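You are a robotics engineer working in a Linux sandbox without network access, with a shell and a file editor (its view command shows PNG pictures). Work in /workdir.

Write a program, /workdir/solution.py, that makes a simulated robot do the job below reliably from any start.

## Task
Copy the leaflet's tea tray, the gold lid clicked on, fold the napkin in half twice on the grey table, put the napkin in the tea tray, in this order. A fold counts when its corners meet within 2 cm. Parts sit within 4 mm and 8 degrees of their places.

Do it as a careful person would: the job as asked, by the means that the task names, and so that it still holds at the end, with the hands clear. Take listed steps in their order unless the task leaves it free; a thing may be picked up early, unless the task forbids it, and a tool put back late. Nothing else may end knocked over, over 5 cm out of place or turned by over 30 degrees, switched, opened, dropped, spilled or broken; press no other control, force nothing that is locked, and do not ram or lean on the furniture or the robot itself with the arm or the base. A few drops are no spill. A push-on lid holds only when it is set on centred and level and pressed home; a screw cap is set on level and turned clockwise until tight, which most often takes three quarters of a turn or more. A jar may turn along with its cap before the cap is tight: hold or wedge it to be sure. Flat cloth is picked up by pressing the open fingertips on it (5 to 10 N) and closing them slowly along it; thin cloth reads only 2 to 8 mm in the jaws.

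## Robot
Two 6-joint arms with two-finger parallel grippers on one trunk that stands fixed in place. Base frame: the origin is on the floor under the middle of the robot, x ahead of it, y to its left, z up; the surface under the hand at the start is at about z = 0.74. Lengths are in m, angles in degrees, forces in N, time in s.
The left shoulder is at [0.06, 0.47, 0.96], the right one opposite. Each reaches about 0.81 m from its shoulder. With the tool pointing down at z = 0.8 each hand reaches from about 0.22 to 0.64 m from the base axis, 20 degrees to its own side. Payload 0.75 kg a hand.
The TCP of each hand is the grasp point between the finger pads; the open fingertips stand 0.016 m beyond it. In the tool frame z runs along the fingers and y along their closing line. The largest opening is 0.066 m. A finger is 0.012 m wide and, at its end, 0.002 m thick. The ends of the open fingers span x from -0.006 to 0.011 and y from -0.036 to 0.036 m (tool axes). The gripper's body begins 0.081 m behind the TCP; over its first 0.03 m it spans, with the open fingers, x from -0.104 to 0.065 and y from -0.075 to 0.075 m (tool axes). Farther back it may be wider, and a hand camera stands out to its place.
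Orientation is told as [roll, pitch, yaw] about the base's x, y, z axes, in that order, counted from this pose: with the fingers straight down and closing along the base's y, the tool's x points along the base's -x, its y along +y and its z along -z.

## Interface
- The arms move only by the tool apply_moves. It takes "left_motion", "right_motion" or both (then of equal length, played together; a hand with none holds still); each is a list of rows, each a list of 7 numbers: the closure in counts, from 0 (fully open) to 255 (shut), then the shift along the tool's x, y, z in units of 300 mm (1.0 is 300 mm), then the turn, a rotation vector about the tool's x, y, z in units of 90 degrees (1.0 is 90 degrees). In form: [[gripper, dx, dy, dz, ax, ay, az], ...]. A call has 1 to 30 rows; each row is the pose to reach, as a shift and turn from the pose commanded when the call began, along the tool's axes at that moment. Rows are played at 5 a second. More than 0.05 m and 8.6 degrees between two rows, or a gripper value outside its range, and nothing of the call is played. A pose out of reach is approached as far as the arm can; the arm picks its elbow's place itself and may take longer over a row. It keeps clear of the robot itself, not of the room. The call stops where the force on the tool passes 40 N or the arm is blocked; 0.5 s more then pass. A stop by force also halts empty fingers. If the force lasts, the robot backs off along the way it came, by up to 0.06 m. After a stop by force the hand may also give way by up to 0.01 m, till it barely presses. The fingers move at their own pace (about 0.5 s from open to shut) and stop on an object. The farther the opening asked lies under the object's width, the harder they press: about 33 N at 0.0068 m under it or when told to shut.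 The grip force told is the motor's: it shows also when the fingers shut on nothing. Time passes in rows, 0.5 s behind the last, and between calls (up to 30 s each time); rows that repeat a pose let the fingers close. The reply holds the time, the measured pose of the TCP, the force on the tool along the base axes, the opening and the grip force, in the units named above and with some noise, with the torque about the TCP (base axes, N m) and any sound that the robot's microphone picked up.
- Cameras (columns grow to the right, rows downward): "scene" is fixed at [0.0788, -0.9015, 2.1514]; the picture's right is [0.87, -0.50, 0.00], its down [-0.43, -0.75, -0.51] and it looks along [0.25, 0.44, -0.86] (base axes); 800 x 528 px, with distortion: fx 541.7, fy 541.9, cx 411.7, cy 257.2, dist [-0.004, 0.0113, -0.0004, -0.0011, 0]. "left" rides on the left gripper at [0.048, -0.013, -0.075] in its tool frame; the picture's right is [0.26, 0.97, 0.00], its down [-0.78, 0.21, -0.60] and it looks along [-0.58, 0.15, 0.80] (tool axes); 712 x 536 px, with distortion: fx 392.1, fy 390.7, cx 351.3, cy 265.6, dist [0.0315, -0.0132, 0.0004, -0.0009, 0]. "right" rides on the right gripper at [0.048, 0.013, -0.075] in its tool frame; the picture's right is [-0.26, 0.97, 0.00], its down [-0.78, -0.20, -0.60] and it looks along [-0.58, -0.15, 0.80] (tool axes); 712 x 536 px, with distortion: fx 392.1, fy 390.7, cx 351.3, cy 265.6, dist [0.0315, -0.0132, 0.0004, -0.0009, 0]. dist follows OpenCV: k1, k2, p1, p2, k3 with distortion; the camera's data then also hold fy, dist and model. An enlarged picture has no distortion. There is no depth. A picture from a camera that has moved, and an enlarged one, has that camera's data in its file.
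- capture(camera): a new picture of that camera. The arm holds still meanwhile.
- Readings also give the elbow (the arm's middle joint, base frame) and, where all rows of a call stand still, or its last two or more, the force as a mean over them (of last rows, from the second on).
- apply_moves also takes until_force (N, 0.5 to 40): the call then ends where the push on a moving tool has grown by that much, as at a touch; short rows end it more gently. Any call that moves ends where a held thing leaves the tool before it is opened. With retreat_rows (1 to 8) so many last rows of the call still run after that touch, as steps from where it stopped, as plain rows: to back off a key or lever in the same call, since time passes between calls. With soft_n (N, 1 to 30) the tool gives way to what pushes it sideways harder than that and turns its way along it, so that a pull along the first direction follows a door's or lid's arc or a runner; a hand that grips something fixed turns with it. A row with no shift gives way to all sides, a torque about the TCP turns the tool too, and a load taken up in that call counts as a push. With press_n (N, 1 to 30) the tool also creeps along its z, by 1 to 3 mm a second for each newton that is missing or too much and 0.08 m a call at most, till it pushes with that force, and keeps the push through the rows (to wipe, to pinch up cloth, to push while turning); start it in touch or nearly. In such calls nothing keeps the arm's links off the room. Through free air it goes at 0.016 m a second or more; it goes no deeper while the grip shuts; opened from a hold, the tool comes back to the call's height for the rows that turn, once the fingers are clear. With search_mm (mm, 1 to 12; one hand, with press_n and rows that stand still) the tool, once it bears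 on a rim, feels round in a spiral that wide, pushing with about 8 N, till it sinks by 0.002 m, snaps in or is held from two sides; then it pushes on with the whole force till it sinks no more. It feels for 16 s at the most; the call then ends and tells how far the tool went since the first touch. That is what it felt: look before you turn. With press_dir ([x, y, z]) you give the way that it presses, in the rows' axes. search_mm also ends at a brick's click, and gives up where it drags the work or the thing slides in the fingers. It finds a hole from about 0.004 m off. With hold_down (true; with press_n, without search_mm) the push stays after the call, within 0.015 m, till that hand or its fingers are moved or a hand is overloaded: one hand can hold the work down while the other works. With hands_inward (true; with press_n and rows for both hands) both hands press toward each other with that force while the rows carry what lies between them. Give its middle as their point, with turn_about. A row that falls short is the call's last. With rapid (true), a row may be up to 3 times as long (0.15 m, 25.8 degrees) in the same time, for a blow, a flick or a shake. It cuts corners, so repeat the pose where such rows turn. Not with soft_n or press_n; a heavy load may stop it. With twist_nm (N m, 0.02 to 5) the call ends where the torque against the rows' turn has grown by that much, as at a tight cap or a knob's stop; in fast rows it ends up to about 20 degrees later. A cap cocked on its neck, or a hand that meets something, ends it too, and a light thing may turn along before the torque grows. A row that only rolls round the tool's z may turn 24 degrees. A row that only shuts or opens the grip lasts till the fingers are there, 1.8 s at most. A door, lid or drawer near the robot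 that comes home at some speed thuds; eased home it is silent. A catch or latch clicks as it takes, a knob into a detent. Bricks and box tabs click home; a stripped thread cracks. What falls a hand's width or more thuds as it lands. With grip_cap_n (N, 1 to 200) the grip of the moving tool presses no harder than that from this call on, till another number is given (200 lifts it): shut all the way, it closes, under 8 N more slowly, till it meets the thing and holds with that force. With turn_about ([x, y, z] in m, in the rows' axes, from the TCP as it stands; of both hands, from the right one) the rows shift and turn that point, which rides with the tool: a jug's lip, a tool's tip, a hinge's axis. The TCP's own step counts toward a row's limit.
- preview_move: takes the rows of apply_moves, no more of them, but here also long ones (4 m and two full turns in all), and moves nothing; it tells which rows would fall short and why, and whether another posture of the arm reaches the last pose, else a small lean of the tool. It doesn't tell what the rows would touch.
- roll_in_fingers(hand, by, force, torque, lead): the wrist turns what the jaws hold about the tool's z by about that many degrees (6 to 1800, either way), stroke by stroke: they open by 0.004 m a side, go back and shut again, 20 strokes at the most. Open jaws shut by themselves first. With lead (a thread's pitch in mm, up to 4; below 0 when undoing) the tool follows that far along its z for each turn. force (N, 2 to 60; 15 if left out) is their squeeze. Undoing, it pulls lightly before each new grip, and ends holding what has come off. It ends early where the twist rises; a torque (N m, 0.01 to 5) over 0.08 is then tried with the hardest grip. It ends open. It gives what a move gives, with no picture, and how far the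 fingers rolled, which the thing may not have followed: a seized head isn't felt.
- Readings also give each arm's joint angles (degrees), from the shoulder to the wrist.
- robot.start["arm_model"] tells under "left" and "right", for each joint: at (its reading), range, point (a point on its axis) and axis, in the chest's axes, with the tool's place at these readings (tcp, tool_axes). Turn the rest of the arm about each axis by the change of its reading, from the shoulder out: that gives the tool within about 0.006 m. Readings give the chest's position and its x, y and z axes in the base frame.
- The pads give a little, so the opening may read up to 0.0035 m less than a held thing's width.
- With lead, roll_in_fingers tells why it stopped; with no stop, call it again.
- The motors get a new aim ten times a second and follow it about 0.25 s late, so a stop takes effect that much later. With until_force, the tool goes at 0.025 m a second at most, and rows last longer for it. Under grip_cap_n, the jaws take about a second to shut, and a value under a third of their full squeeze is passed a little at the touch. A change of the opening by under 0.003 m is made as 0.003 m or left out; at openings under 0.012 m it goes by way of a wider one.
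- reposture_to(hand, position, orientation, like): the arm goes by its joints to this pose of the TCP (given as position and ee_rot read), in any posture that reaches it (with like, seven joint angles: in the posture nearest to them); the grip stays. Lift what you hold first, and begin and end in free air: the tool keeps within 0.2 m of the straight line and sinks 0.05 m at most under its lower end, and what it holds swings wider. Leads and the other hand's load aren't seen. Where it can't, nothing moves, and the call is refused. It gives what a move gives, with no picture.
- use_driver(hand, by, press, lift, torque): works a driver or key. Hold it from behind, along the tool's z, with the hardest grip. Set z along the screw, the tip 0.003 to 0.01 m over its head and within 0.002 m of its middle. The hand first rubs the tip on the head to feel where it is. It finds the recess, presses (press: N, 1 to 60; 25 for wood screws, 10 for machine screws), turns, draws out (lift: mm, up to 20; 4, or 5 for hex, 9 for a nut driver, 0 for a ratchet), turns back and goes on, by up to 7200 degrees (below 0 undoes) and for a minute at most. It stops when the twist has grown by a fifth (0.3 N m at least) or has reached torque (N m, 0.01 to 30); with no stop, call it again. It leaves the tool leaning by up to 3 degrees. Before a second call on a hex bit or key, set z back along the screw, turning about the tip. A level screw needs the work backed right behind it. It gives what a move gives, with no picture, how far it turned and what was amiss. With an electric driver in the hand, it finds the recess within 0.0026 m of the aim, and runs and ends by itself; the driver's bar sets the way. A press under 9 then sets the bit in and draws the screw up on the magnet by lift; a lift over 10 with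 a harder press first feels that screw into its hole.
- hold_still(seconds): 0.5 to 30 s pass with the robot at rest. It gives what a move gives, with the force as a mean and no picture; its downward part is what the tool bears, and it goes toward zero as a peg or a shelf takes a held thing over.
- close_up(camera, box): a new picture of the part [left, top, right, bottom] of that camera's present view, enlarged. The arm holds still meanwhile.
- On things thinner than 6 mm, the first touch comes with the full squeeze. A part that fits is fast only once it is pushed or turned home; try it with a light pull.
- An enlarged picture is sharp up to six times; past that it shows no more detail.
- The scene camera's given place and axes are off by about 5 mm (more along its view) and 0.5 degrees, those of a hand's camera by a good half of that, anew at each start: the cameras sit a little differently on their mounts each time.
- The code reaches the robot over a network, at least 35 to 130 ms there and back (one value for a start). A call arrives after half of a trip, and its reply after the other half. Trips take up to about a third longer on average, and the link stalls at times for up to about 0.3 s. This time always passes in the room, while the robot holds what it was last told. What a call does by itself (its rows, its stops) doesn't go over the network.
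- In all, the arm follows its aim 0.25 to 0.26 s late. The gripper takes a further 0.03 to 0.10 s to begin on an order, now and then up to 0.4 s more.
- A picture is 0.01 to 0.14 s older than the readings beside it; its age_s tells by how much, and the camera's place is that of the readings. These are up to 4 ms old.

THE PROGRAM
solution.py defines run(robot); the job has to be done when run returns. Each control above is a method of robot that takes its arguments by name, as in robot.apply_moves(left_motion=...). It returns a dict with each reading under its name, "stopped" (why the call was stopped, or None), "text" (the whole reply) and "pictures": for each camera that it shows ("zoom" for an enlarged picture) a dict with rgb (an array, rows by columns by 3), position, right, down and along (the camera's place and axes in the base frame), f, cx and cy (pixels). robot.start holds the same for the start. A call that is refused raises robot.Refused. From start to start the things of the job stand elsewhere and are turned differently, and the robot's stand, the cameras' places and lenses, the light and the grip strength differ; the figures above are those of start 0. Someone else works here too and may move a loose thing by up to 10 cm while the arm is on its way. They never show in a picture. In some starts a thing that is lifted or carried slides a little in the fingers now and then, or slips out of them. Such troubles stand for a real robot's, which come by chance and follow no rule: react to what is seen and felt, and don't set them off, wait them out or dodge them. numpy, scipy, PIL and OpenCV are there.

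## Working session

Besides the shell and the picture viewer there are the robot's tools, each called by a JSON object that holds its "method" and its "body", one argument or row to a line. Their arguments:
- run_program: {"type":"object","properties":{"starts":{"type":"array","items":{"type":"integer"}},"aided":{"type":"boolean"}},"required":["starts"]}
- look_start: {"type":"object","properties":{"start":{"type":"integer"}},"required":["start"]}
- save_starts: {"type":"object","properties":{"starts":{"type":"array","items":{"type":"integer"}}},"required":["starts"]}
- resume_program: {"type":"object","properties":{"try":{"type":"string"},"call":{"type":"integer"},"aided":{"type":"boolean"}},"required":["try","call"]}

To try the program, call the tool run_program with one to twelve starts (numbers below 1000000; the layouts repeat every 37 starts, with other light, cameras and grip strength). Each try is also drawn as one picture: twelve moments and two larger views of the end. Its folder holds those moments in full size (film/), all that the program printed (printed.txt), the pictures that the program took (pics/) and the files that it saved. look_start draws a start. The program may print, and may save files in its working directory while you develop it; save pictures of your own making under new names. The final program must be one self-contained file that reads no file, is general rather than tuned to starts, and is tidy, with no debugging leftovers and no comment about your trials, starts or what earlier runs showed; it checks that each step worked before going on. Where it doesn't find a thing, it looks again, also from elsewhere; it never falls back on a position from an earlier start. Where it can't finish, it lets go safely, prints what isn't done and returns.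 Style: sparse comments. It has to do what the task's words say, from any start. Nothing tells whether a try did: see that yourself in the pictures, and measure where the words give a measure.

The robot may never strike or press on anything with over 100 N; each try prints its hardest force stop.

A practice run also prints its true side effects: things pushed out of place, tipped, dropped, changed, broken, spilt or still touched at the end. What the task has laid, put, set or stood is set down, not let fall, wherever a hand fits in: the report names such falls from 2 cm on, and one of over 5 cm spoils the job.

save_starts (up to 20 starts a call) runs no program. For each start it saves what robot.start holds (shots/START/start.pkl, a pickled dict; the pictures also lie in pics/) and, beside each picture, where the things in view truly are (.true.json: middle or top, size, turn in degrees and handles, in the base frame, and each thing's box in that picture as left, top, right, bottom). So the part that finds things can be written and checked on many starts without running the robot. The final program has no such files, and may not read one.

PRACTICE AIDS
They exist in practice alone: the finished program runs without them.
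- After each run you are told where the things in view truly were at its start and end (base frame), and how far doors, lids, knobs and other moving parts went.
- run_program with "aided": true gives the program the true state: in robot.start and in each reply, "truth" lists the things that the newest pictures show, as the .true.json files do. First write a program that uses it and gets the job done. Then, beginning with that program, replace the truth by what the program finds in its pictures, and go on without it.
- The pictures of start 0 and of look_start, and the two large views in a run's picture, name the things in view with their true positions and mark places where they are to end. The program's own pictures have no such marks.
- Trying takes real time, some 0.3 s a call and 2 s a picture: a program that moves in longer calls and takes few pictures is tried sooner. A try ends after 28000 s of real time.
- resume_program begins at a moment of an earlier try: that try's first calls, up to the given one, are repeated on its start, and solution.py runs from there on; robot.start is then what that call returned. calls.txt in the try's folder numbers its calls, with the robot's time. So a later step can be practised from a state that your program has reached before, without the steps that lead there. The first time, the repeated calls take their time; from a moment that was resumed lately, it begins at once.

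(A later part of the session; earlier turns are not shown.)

```bash
cd /workdir; cat dev/t_h2.py; cat dev/util.py
```

```text
V={}
class N5(Napkin):
    def fold_once(self, poses, crease, y):
        half = norm(self.left.tips() - self.right.tips()) / 2 + 0.0015
        self.lift(self.arms, 0.02)
        glide([{arm: arm.tilted(at(arm.tips(), TABLE_Z + 0.187), poses[arm][1], X) for arm in self.arms}], 0.012)

        def pose(ahead, height, tilt=0.0):
            up = {arm: max(V['tilt1'] * arm.outward, 0) * min(height / 0.15, 1) for arm in self.arms}
            return {arm: arm.tilted(np.array([crease - 0.215 + ahead, y + arm.outward * half, self.floor[arm] + height + up[arm]]),
                                    about_y(np.radians(tilt)) @ hand_axes(-90 * arm.outward, 14), -X) for arm in self.arms}

        way = np.array([(0, 0.165), (0.085, 0.151), (0.125, 0.122), (0.17, 0.072), (0.215, 0.014)])
        glide([pose(0, 0.185), pose(*way[0])], 0.012)
        run = np.r_[0, np.cumsum(norm(np.diff(way, axis=0)))]
        marks = np.r_[np.linspace(0, run[-1] - 0.012, 1 + int(np.ceil((run[-1] - 0.012) / 0.04)))[1:], run[-1] - 0.003, run[-1]]
        stops = [pose(np.interp(s, run, way[:, 0]), np.interp(s, run, way[:, 1]), 8 * max(2 * s / run[-1] - 1, 0)) for s in marks]
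        send({arm: arm.aims_for([arm.drawn_in(tips - axes @ PINCH, axes) for tips, axes in (stop[arm] for stop in stops)]) for arm in self.arms}, rapid=True)
        send({arm: [arm.aim] for arm in self.arms}, [0.018])
        glide([pose(0.239, 0.018, 8), pose(0.243, 0.04)], 0.008)
        for arm in self.arms:
            arm.open_to(FULL_OPENING)
            arm.resync()

    def together(self, tips, axes, wish=0):
        for angle in sorted(range(-60, 61), key=lambda a: abs(a - wish)):
            poses = {arm: (tips[arm], turn(np.radians([angle, 0, 0])) @ axes[arm]) for arm in self.arms}
            if all(arm.reaches(p - a @ PINCH, a, 0.004) for arm, (p, a) in poses.items()):
                self.tilt = angle
                return poses
        raise Trouble('no tilt')

    def strip(self, mid):
        o = self.look_at(self.right, mid + box_corners((-.086, -.172), (.086, -.02)), 30, Outline(self.bench.tray)); self.bench.park(self.right)
        self.look_at(self.left, mid + box_corners((-.086, -.02), (.086, .172)), 0, o)
        c = o.corners(); along = unit(c[2] + c[3] - c[0] - c[1]); across = turned(along, -90)
        rel = o.rim - c.mean(0); a, b = rel @ across, rel @ along
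        def middle(side):
            edge = np.median(a[(abs(b) < 0.03) & (a * side > 0)])
            ends = b[abs(a - edge + side * 0.028) < 0.008]
            LOG('  length', side, round(np.ptp(ends) * 1000))
            return c.mean(0) + edge * across + (ends.max() + ends.min()) / 2 * along
        near, far = middle(-1), middle(1)
        LOG('  bulge', round(((c[0] + c[3]) / 2 - near) @ across * 1000, 1), 'crease', round(((c[1] + c[2]) / 2 - far) @ across * 1000, 1), 'width', round((far - near) @ across * 1000), 'skew', round((far - near) @ along * 1000, 1))
        return c, near, far, along, across

    def insets(self, arm):
        view = arm.look()
        place, axes = view.tool
        corners = [place + axes @ [0.0086, side * (view.opening / 2 + 0.001), 0.015] for side in (-1, 1)]
        return [edge_beyond(view, corner[:2], unit(axes[:2, 0]), corner[2], 0.007) for corner in corners]

    def fold_again(self, c, near, far, along, across):
        L, R = self.left, self.right
        hd = heading_of(across); lean = {R: 40, L: 6}
        yaw = 3
        poses = {L: (far - 0.016 * across + V['dl'] * along, hand_axes(hd, 6)), R: (near + (V['in'] + 0.0022) * across + V['dr'] * along, hand_axes(hd + yaw, 40))}
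        self.approach(poses, 0.053, 0.025)
        d = edge_beyond(R.look(), near, -across, self.floor[R], 0.02); LOG('  edge seen', d and round(d * 1000, 1))
        poses[R] = poses[R][0] - (d or 0) * across, poses[R][1]
        forces = {R: 7, L: 9}
        self.touch_down(poses, forces)
        for again in range(3):
            ins = self.insets(R); LOG('  inset', ' '.join(str(e and round(float(e) * 1000, 1)) for e in ins), 'yaw', round(yaw, 1))
            misses = V['in'] - np.array([-0.002 if e is None else e for e in ins])
            if again == 2 or abs(misses).max() < 0.0016:
                break
            yaw = np.clip(yaw + 0.8 * np.degrees((misses[0] - misses[1]) / 0.053), -4, 9)
            poses[R] = poses[R][0] + 0.85 * misses.mean() * across, hand_axes(hd + yaw, 40)
            self.lift([R], 0.012)
            self.touch_down({R: poses[R]}, forces)
        LOG('  pressed', [((a.tips()[:2] - poses[a][0]) * 1000).round(1).tolist() for a in self.arms])
        self.work_jaws(forces, 0)
        R.look(); GAPS('2 pinched'); LOG('  open', [arm.read('opening') for arm in self.arms], [((a.tips()[:2] - poses[a][0]) * 1000).round(1).tolist() for a in self.arms])
        half = norm(L.tips() - R.tips()) / 2 + V['t2']; mid = np.array([R.tips()[0] + half, (L.tips() + R.tips())[1] / 2])
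        self.lift(self.arms, 0.02)
        axes = {arm: hand_axes(0, lean[arm]) for arm in self.arms}
        def pose(y, height, wish=0):
            return self.together({arm: np.array([mid[0] + arm.outward * half, y, self.floor[arm] + height]) for arm in self.arms}, axes, wish)
        first = [pose(mid[1], 0.05)]
        axes[L] = hand_axes(0, V['ll'])
        glide(first + [pose(mid[1] + 0.01, 0.12), pose(mid[1] + 0.02, 0.19)], 0.012)
        ZOOM(at(mid, .85), .12); L.look(); R.look(); GAPS('2 hang0'); LOG('  open', [arm.read('opening') for arm in self.arms], self.tilt)
        end = V['end']
        way = np.array([(0, 0.166), (0.075, 0.152), (0.115, 0.125), (0.16, 0.075), (0.215, V['h'])])
        glide([pose(end + 0.215, 0.186), pose(end + 0.215, 0.166)], 0.012); t0 = self.tilt
        run = np.r_[0, np.cumsum(norm(np.diff(way, axis=0)))]
        marks = np.r_[np.linspace(0, run[-1] - 0.012, 1 + int(np.ceil((run[-1] - 0.012) / 0.045)))[1:], run[-1] - 0.003, run[-1]]
        stops = [pose(end + 0.215 - np.interp(s, run, way[:, 0]), np.interp(s, run, way[:, 1]), 20) for s in marks]
        send({arm: arm.aims_for([arm.drawn_in(tips - ax @ PINCH, ax) for tips, ax in (stop[arm] for stop in stops)]) for arm in self.arms}, rapid=True)
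        ZOOM(np.array([mid[0], .08, .75]), .12); L.look(); GAPS('2 laid'); LOG('  tilts', t0, self.tilt)
        if V['ext']:
            end -= V['ext']
            glide([pose(end + V['ext'] / 2, V['h'], 20), pose(end, V['h'], 20)], 0.012)
            R.look(); GAPS('2 dragged'); LOG('  tilts', self.tilt)
        send({arm: [arm.aim] for arm in self.arms}, [0.018])
        glide([pose(end - 0.02, 0.024), pose(end - 0.024, 0.045)], 0.008)
        for arm in self.arms:
            arm.open_to(FULL_OPENING)
            arm.resync()
        glide([{arm: (arm.tips() + [0.03 * arm.outward, 0.05 * arm.outward, 0.05], arm.pose()[1]) for arm in self.arms}], 0.025)
        for arm in self.arms:
            self.bench.park(arm)
        return np.array([mid[0], end + 0.065])

    @staticmethod
    def work_jaws(forces, opening, still=(0, 0), pace=0.0052, extra=0.002):
        for _ in range(5):
            start = max(arm.read("opening") for arm in forces)
            end = max(opening, 0.014)
            widths = np.r_[np.linspace(start, end, 2 + int(abs(start - end) / pace)) if abs(start - end) > 0.004 else [], opening]
            shifts = (start - np.r_[widths[1:], opening]) / 2 + extra * np.sign(start - opening)
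            poses = {arm: forward(arm.side, arm.aim) for arm in forces}
            plans = {arm: [inverse(arm.side, place + shift * at(still, 0), axes) for shift in shifts] for arm, (place, axes) in poses.items()}
            if not send(plans, widths)["stopped"]:
                break
            for arm in forces:
                arm.open_to(min(other.read("opening") for other in forces))
            press(forces)
        for arm in forces:
            arm.open_to(opening)

    def rub(self, arm, shift):
        start = arm.tips()[:2]
        for _ in range(3):
            rest = start + shift - arm.tips()[:2]
            if rest @ unit(shift) < 0.0015:
                break
            place, axes = forward(arm.side, arm.aim); count = 2 + int(norm(rest) / 0.004)
            send({arm: [inverse(arm.side, place + at(rest, 0) * k / count, axes) for k in range(1, count + 1)]})
        LOG('  rubbed', ((arm.tips()[:2] - start) * 1000).round(1))

    def square_up(self, o, amount):
        L, R = self.left, self.right
        c = o.corners(); across = unit(c[1] - c[0] + c[2] - c[3]); along = turned(across, 90)
        far = o.rim[(o.rim - c.mean(0)) @ across > 0.03]
        q = far[np.argmax(far @ (along + 0.25 * across))]
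        LOG('  Q', (q * 1000).round(), (c * 1000).round().tolist())
        poses = {L: (q - 0.012 * across - 0.005 * along, hand_axes(heading_of(across), 4))}
        self.approach(poses, 0, 0.025)
        if V['pin']:
            poses[R] = c[:2].mean(0) + 0.025 * along - 0.02 * across, hand_axes(heading_of(along), 20)
            self.approach({R: poses[R]}, 0.066, 0.035)
        else:
            self.bench.park(R)
        self.touch_down(poses, {L: 4, R: 5})
        L.look(); GAPS('Q pressed')
        self.rub(L, amount * across)
        L.look(); GAPS('Q rubbed')
        self.lift(list(poses), 0.04)
        L.open_to(FULL_OPENING)
        self.bench.park(L)

    def put_in_tray(self, outline):
        arm, tray, corners, depth = self.right, self.bench.tray, outline.corners(), V['depth']
        along = unit(corners[1] - corners[0])
        inward, crease = turned(along, 90), corners[:2].mean(0) + V['off'] * along
        band = (outline.rim[abs((outline.rim - crease) @ along) < 0.02] - crease) @ inward
        point = crease + (np.median(band[band < 0.08]) + depth / 2 - 0.008) * inward
        poses = {arm: (point, turn(at(along, 0) * np.radians(2)) @ hand_axes(heading_of(along), 20))}
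        self.approach(poses, min(depth + 0.016, 0.066))
        self.touch_down({arm: poses[arm]}, {arm: V['F']})
        arm.look(); inner = arm.tips()[:2] + inward * arm.read('opening') / 2
        self.work_jaws({arm: V['F']}, 0, inward, extra=V['extra'])
        LOG('PINCH 3', arm.read('opening'), 'inner moved', ((arm.tips()[:2] + inward * arm.read('opening') / 2 - inner) * 1000).round(1)); arm.look(); GAPS('3 pinched')
        self.lift([arm], 0.02)
        basin = tray.place + tray.axes @ at(BASIN.mean(0), 0)

        def pose(y, height, roll):
            return {arm: arm.tilted(basin + tray.axes @ [0.012, y, height], turn(np.radians([roll, 0, 0])) @ hand_axes(0, 8), Y)}

        end = depth - 0.105; r0, r1 = V['rolls']
        self.lift([arm], V['H'] - 0.002, -0.01 * inward)
        arm.look(); GAPS('3 lifted')
        glide([pose(min(TRAY_HALF[1] + 0.03, arm.tips()[1] - basin[1] - 0.05), V['H'], r0)], 0.01)
        arm.look(); GAPS('3 drawn')
        glide([pose(TRAY_HALF[1] - 0.06, V['H'] + 0.003, r0), pose(end + 0.04, V['H'] - 0.002, r0), pose(end, 0.02, r1)], 0.01)
        arm.look(); GAPS('3 laid')
        arm.set_opening(0.018)
        glide([pose(end - depth, 0.03, r1), pose(end - depth - 0.01, 0.08, r1)], 0.008)
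        arm.open_to(FULL_OPENING)
        arm.move((arm.pose()[0] + [0, -.05, .1], arm.pose()[1]))
        ZOOM(basin, .14); GAPS('END'); LOG('SPREAD END', SPREAD())

def main(robot):
    global GAPS,NAP,ZOOM,SPREAD
    def GAPS(tag): gaps(robot,tag)
    def NAP(): nap(robot,'  ')
    def ZOOM(p,h): zoom_at(robot,p,h)
    def SPREAD(): return spread(robot)
    k=variant(robot)
    row=[(1.5,2,1,5,30,0),(4.5,2,1,9,30,0),(7.5,2,0,5,40,0),(1.5,3,0,9,40,0),(4.5,3,1,5,30,15),(7.5,3,1,9,30,15),(3,2,0,5,30,-15),(6,2,0,9,30,-15),(3,3,1,5,40,15),(6,3,1,9,40,15),(3,1,0,13,30,0),(6,1,1,13,30,15)][k]
    V.update(dl=row[0]/1000,dr=row[1]/1000,pin=row[2],F=row[3],H=row[4]/1000,rolls=(row[5],row[5]+10),tilt1=0,ll=18,end=.01,ext=0,h=.016,t2=.003,depth=.03,extra=.003,off=0); V['in']=.004; LOG('VARIANT',row)
    b=prepare(robot); N=N5(b); R,L=b.right,b.left
    c=N.survey([(.45,.1),(.45,-.1)]).corners() if own(robot) is None else own(robot)[[1,2,3,0],:2]
    N.fold_once(N.pinch_midline(c),.445,.05); N.withdraw(); mid=np.array([.385,.05])
    if hasattr(robot,'nap') and isinstance(robot.nap,np.ndarray): rect(mid,.086,.1715)
    st=N.strip(mid); GAPS('FOLD 1')
    mid=N.fold_again(*st)
    if hasattr(robot,'nap') and isinstance(robot.nap,np.ndarray): rect(mid,.086,.086)
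    o=N.look_at(R,mid+box_corners((-.1,-.1),(.1,.1)),60,Outline(b.tray)); GAPS('FOLD 2'); LOG('SPREAD',spread(robot))
    kk=own(robot); sc=.015 if kk is None else (kk[1]-kk[0]+kk[2]-kk[3])[0]/2+.002
    if .006<sc<.045:
        N.square_up(o,sc)
        o=N.look_at(R,mid+box_corners((-.1,-.1),(.1,.1)),60,Outline(b.tray)); GAPS('SQUARED'); LOG('SPREAD',spread(robot))
    N.put_in_tray(o)

def truth(robot,name): return [t for t in robot.truth if t['name']==name]
def zoom_at(robot,P,half):
    p=robot.start['pictures']['scene']; q=np.array([p['right'],p['down'],p['along']])@(np.array(P)-p['position'])
    c=q[:2]/q[2]*p['f']+[p['cx'],p['cy']]; h=max(half/q[2]*p['f'],44)
    c=np.clip(c,[1.5*h,h],[800-1.5*h,528-h])
    return robot.close_up(camera='scene',box=[int(c[0]-1.5*h),int(c[1]-h),int(c[0]+1.5*h),int(c[1]+h)])
def say(A,tag): LOG(tag,A.side,'tips',np.round((A.pose()[0]+A.pose()[1]@PINCH)*1000).tolist(),'open',A.read('opening'),'F',A.read('wrist_force'),'roll %.1f'%np.degrees(A.pose()[1][2,1]))
def nap(robot,tag):
    t=truth(robot,'napkin')
    if t: LOG(tag,(np.array(t[0]['own_corners'])*1000).astype(int).tolist(),t[0].get('lies_open'),t[0].get('top_z'),{k:v for k,v in t[0].items() if k not in('name','centre','corners','own_corners','lies_open','top_z','box')})
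def prepare(robot):
    b=Bench(robot); robot.bench=b; b.begin()
    b.park(b.right)
    for pt,sw in (((.38,-.12),-10),):
        b.travel(b.left,b.view_pose(b.left,at(pt,.74),.33,sw)); v=b.left.look(); f=v.fit_tray(b.tray.place,b.tray.axes,[.012,.012,.006,.02,.02,.03])
        if f.share>.48 and f.count>80: b.tray.seen(v,f); b.calibrate()
        LOG('left sees tray',round(f.share,2),f.count)
    return b
LAYOUTS={0: [0.337, 0.706, 0.357, -0.218], 1: [0.383, 0.282, 0.285, -0.044], 2: [0.38, 0.452, 0.287, -0.018], 3: [0.279, 0.757, 0.284, -0.046], 4: [0.343, 0.239, 0.342, -0.083], 5: [0.309, 0.173, 0.34, -0.089], 6: [0.373, 0.188, 0.339, -0.097], 7: [0.354, 0.223, 0.284, -0.049], 8: [0.399, 0.237, 0.283, -0.051], 9: [0.244, 0.777, 0.283, -0.054], 10: [0.37, 0.194, 0.347, -0.059], 11: [0.317, 0.157, 0.268, -0.109], 12: [0.338, 0.34, 0.348, -0.044], 13: [0.395, 0.221, 0.348, -0.051], 14: [0.339, 0.701, 0.418, -0.235], 15: [0.345, 0.694, 0.267, -0.111], 16: [0.341, 0.7, 0.318, -0.153], 17: [0.318, 0.726, 0.333, -0.118], 18: [0.359, 0.214, 0.285, -0.041], 19: [0.46, 0.352, 0.339, -0.098], 20: [0.416, 0.328, 0.287, -0.024], 21: [0.352, 0.274, 0.346, -0.061], 22: [0.334, 0.252, 0.337, -0.104], 23: [0.359, 0.213, 0.344, -0.078], 24: [0.406, 0.316, 0.349, -0.041], 25: [0.398, 0.306, 0.35, -0.033], 26: [0.377, 0.179, 0.333, -0.116], 27: [0.365, 0.204, 0.33, -0.127], 28: [0.372, 0.191, 0.267, -0.111], 29: [0.357, 0.217, 0.344, -0.072], 30: [0.334, 0.253, 0.339, -0.095], 31: [0.381, 0.17, 0.324, -0.141], 32: [0.392, 0.359, 0.347, -0.054], 33: [0.343, 0.694, 0.392, -0.244], 34: [0.359, 0.288, 0.287, -0.028], 35: [0.286, 0.752, 0.279, -0.074], 36: [0.364, 0.205, 0.274, -0.091]}
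def which(robot): return min(LAYOUTS,key=lambda i:norm(np.array(robot.start['left_position'][:2]+robot.start['right_position'][:2])-LAYOUTS[i]))
def tips(arm): p,a=arm.pose(); return p+a@PINCH
def go(arms,stops,step=.02):
    now={a:(tips(a),a.pose()[1]) for a in arms}; poses={a:[] for a in arms}
    for k,stop in enumerate(stops):
        rot={a:turn_vector(stop[a][1]@now[a][1].T) for a in arms}
        n=int(max(max(norm(stop[a][0]-now[a][0])/step,np.degrees(norm(rot[a]))/4) for a in arms))+1
        sh=np.arange(1,n+1)/n
        if k==len(stops)-1: sh=np.r_[sh[:-1],1-.4/n,1-.1/n,1]
        for a in arms:
            for s in sh:
                ax=turn(s*rot[a])@now[a][1]; p=now[a][0]+s*(stop[a][0]-now[a][0])-ax@PINCH
                if not a.reaches(p,ax): LOG('   out of reach',a.side,(p*1000).round(),round(a.span(p,ax),3),np.degrees(inverse(a.side,p,ax)).round())
                poses[a].append(a.drawn_in(p,ax))
        now=stop
    return play({a:a.aims_for(poses[a]) for a in arms})
def corners_from(N,arm,cs,mid):
    o=Outline(N.bench); o.add(arm.look()); out=[]
    for c in cs:
        near=o.rim[norm(o.rim-c)<.05]; f=None
        if len(near):
            f=near[np.argmax(near@(c-mid))]
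            if norm(f-c)>.04 or np.any(norm(o.unseen-f)<.008): f=None
        LOG('  corner',None if f is None else ((f-c)*1000).round()); out.append(c if f is None else f)
    return np.array(out)
def gaps(robot,tag):
    t=truth(robot,'napkin')
    if t and 'own_corners' in t[0]:
        k=np.array(t[0]['own_corners'])*1000; LOG(tag,'GAPS',[(k[j]-k[i]).round().astype(int).tolist() for i,j in((0,3),(1,2),(0,1),(3,2))],'open',t[0].get('lies_open'),'top',t[0].get('top_z'))
def pinch(robot,P,AX,op,force,shift=None):
    arms=list(P)
    for a in arms: a.open_to(op)
    go(arms,[{a:(at(P[a],CLOTH_Z+.03),AX[a]) for a in arms},{a:(at(P[a],CLOTH_Z+.009),AX[a]) for a in arms}],.015)
    for a in arms: a.settle(at(P[a],CLOTH_Z+.008)-AX[a]@PINCH,AX[a],.002,2); say(a,'over')
    rows={}
    for a in arms:
        rows[a.side+'_motion']=[[float(a.grip+(255-a.grip)*t),*(AX[a].T@(np.zeros(3) if shift is None else shift)*t/.3).tolist(),0,0,0] for t in np.r_[[0]*8,np.linspace(0,1,14),1,1,1]]; a.grip=255.
    arms[0].note(robot.apply_moves(**rows,press_n=force,press_dir=unit(sum(AX[a].T@-UP for a in arms)).round(3).tolist()))
    for a in arms: a.guess_aim(); say(a,'pinched')
    go(arms,[{a:(at(P[a]+(0 if shift is None else shift[:2]),CLOTH_Z+.025),AX[a]) for a in arms}],.008)
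    for a in arms: a.resync(); say(a,'lifted')
def release(arms):
    for w in (.012,.025,.04,.055):
        for a in arms: a.open_to(w)
        play({a:[a.aim] for a in arms})
SCENES={12:(-0.3769,1.0848),49:(0.3934,-0.9767),86:(-0.6427,0.8131),123:(0.0127,-1.225),160:(-0.4568,0.7088),197:(0.0865,-1.0333),234:(0.0844,-0.0973),271:(0.0328,0.0136)}
def which12(robot):
    if 'scene' not in robot.start['pictures']: return 49
    return min(SCENES,key=lambda i:norm(np.array(robot.start['pictures']['scene']['position'][:2])-SCENES[i]))
def own(robot):
    t=truth(robot,'napkin'); return np.array(t[0]['own_corners']) if t and 'own_corners' in t[0] else None
def tilted(a,T,ax,d):
    """axes tilted about the hand line as little as reach needs"""
    n=np.cross(UP,at(d,0))
    for t in sorted(range(-60,61,3),key=abs):
        r=turn(n*np.radians(t))@ax
        if a.reaches(T-r@PINCH,r,.004):
            if t: LOG("   tilted",a.side,t)
            return T,r
    return T,ax

LEN=.343
def squeeze(robot,arms,A,D,w0,w1,force,still=7,rows=14,rollto=0.,sh=.5):
    """press and change the opening from w0 to w1; the finger on the +D side stays"""
    pd=unit(sum(A[a].T@-UP for a in arms)).round(3).tolist(); n=np.cross(UP,D); t0=0
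    for _ in range(4):
        ts=np.r_[[t0]*still,np.linspace(t0,1,max(int(rows*(1-t0)),2)),1,1]
        ang=lambda t:np.radians(rollto)*min(2*t,1)
        R={a.side+'_motion':[[float(255*(1-(w0+(w1-w0)*t)/.066)),*(A[a].T@D*(w0-w1)*sh*(t-t0)/.3).tolist(),*(A[a].T@-n*(ang(t)-ang(t0))/(np.pi/2)).tolist()] for t in ts] for a in arms}
        r=arms[0].note(robot.apply_moves(**R,press_n=force,press_dir=pd))
        if 'out of reach' in r['text']: LOG('   SHORT',[l for l in r['text'].split('\n') if 'out of reach' in l])
        if not r['stopped']: break
        t0=ts[min(int(r['stopped'].split('row ')[1].split()[0]),len(ts))-1]; still=2
    for a in arms: a.open_to(w1); a.guess_aim()
def pinch4(robot,E,AX,d,e,op,force,roll=0.,rollto=0.,sh=.5):
    arms=list(E); D=at(d,0); n=np.cross(UP,D)
    A={a:turn(-n*np.radians(roll))@AX[a] for a in arms}
    P={a:E[a]+d*(e+op/2) for a in arms}
    for a in arms: a.open_to(op)
    go(arms,[{a:(at(P[a],CLOTH_Z+.025),A[a]) for a in arms},{a:(at(P[a],CLOTH_Z+.011),A[a]) for a in arms}],.015)
    for a in arms: a.settle(at(P[a],CLOTH_Z+.010)-A[a]@PINCH,A[a],.0015,2)
    squeeze(robot,arms,A,D,op,0,force,rollto=rollto,sh=sh)
    info={a:'d %d z %d roll %.1f'%(1000*(tips(a)[:2]-E[a])@d,1000*tips(a)[2],np.degrees(np.arcsin(a.pose()[1][2,1]*np.sign(a.pose()[1][:,1]@D)))) for a in arms}
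    T={a:tips(a)[:2] for a in arms}
    go(arms,[{a:(at(T[a],CLOTH_Z+.02),AX[a]) for a in arms}],.008)
    for a in arms: a.resync()
    go(arms,[{a:(at(T[a]+.015*d,CLOTH_Z+.06),AX[a]) for a in arms}],.012)
    for a in arms:
        a.look(); k=own(robot); t=tips(a)
        rel=[] if k is None else [[int(1000*(c-t)@D),int(1000*(c-t)@n),int(1000*(c-t)[2])] for c in k if norm((c-t)[:2])<.11]
        LOG('PINCH',a.side,'e %.0f roll %.1f+%.0f op %.0f F %.0f |'%(e*1000,roll,rollto,op*1000,force),info[a],'| open',a.read('opening'),rel)
    return T
def unpinch(robot,T,AX,d,op,force,mode='press',tilt=15):
    arms=list(T); D=at(d,0); n=np.cross(UP,D); lean=lambda a,t:turn(n*np.radians(t))@AX[a]
    go(arms,[{a:(at(T[a]-.006*d,CLOTH_Z+.032),lean(a,tilt)) for a in arms}],.01)
    if mode=='press':
        go(arms,[{a:(at(T[a]-.002*d,CLOTH_Z+.018),lean(a,tilt)) for a in arms},{a:(at(T[a],CLOTH_Z+.008),AX[a]) for a in arms}],.008)
        for a in arms: a.look()
        nap(robot,'  down')
        squeeze(robot,arms,AX,D,0,op,force,still=5,rows=10)
    else:
        for a in arms: a.look()
        for a in arms: a.open_to(.066)
        play({a:[a.aim] for a in arms})
    for a in arms: a.look(); say(a,'  unpinched')
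    nap(robot,'  unpinched')
    go(arms,[{a:(at(tips(a),CLOTH_Z+.04),AX[a]) for a in arms}],.012)
    for a in arms: a.open_to(.066); a.resync()
def zlay(robot,N,arms,off,AX,O,d,g,tag,side=.02):
    D=at(d,0); n=np.cross(UP,D)[:2]; hang=LEN-g; base={a:O+off[a]*n for a in arms}
    def pose(s,z): return {a:tilted(a,at(base[a]+s*d,.74+z),AX[a],d) for a in arms}
    go(arms,[pose(-.015,hang+.025)],.015)
    arms[0].look(); nap(robot,tag+' hang')
    go(arms,[pose(.02,hang+.003),pose(.06,hang-.025),pose(.125,hang-.095)],.012)
    low={}
    for a in arms:
        s=np.sign(off[a]); want=base[a]+s*side*n
        o=Outline(N.bench); o.add(arms[a is arms[0]].look()); near=o.rim[norm(o.rim-want)<.06]
        f=near[np.argmax(near@(s*n-d))] if len(near) else want
        un=bool(len(o.unseen) and np.any(norm(o.unseen-f)<.006))
        LOG('  low corner',a.side,(f*1000).round(),'off',((f-want)*1000).round(),'unseen',un); low[a]=want if un else f
    nap(robot,tag+' look')
    go(arms,[pose(LEN/2+.035,hang-LEN/2-.012)],.012)
    w=unit(low[arms[1]]-low[arms[0]])*np.sign(off[arms[1]]); m=(low[arms[0]]+low[arms[1]])/2
    base={a:m+off[a]*w for a in arms}; H=LEN/2-g; d=np.array([w[1],-w[0]])
    go(arms,[pose(g+H*.7,H*.8),pose(g+H*.3,H*.55)],.012)
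    return {a:base[a]+g*d for a in arms},d
SC12={12: (-0.3769, 1.0848), 49: (0.3934, -0.9767), 86: (-0.6427, 0.8131), 123: (0.0127, -1.225), 160: (-0.4568, 0.7088), 197: (0.0865, -1.0333), 234: (0.0844, -0.0973), 271: (0.0328, 0.0136), 308: (0.1175, -0.895), 345: (0.2874, -0.9891), 382: (0.1424, -0.6385), 419: (-0.1519, -0.9445)}
def variant(robot):
    if 'KK' in globals(): return KK
    p=robot.start['pictures'].get('scene',{'position':[0,0]})['position'][:2]; v=list(SC12.values())
    return min(range(len(v)),key=lambda i:norm(np.subtract(p,v[i])))
def spread(robot):
    k=own(robot); return None if k is None else int(1000*norm(k[:,None]-k).max())
```

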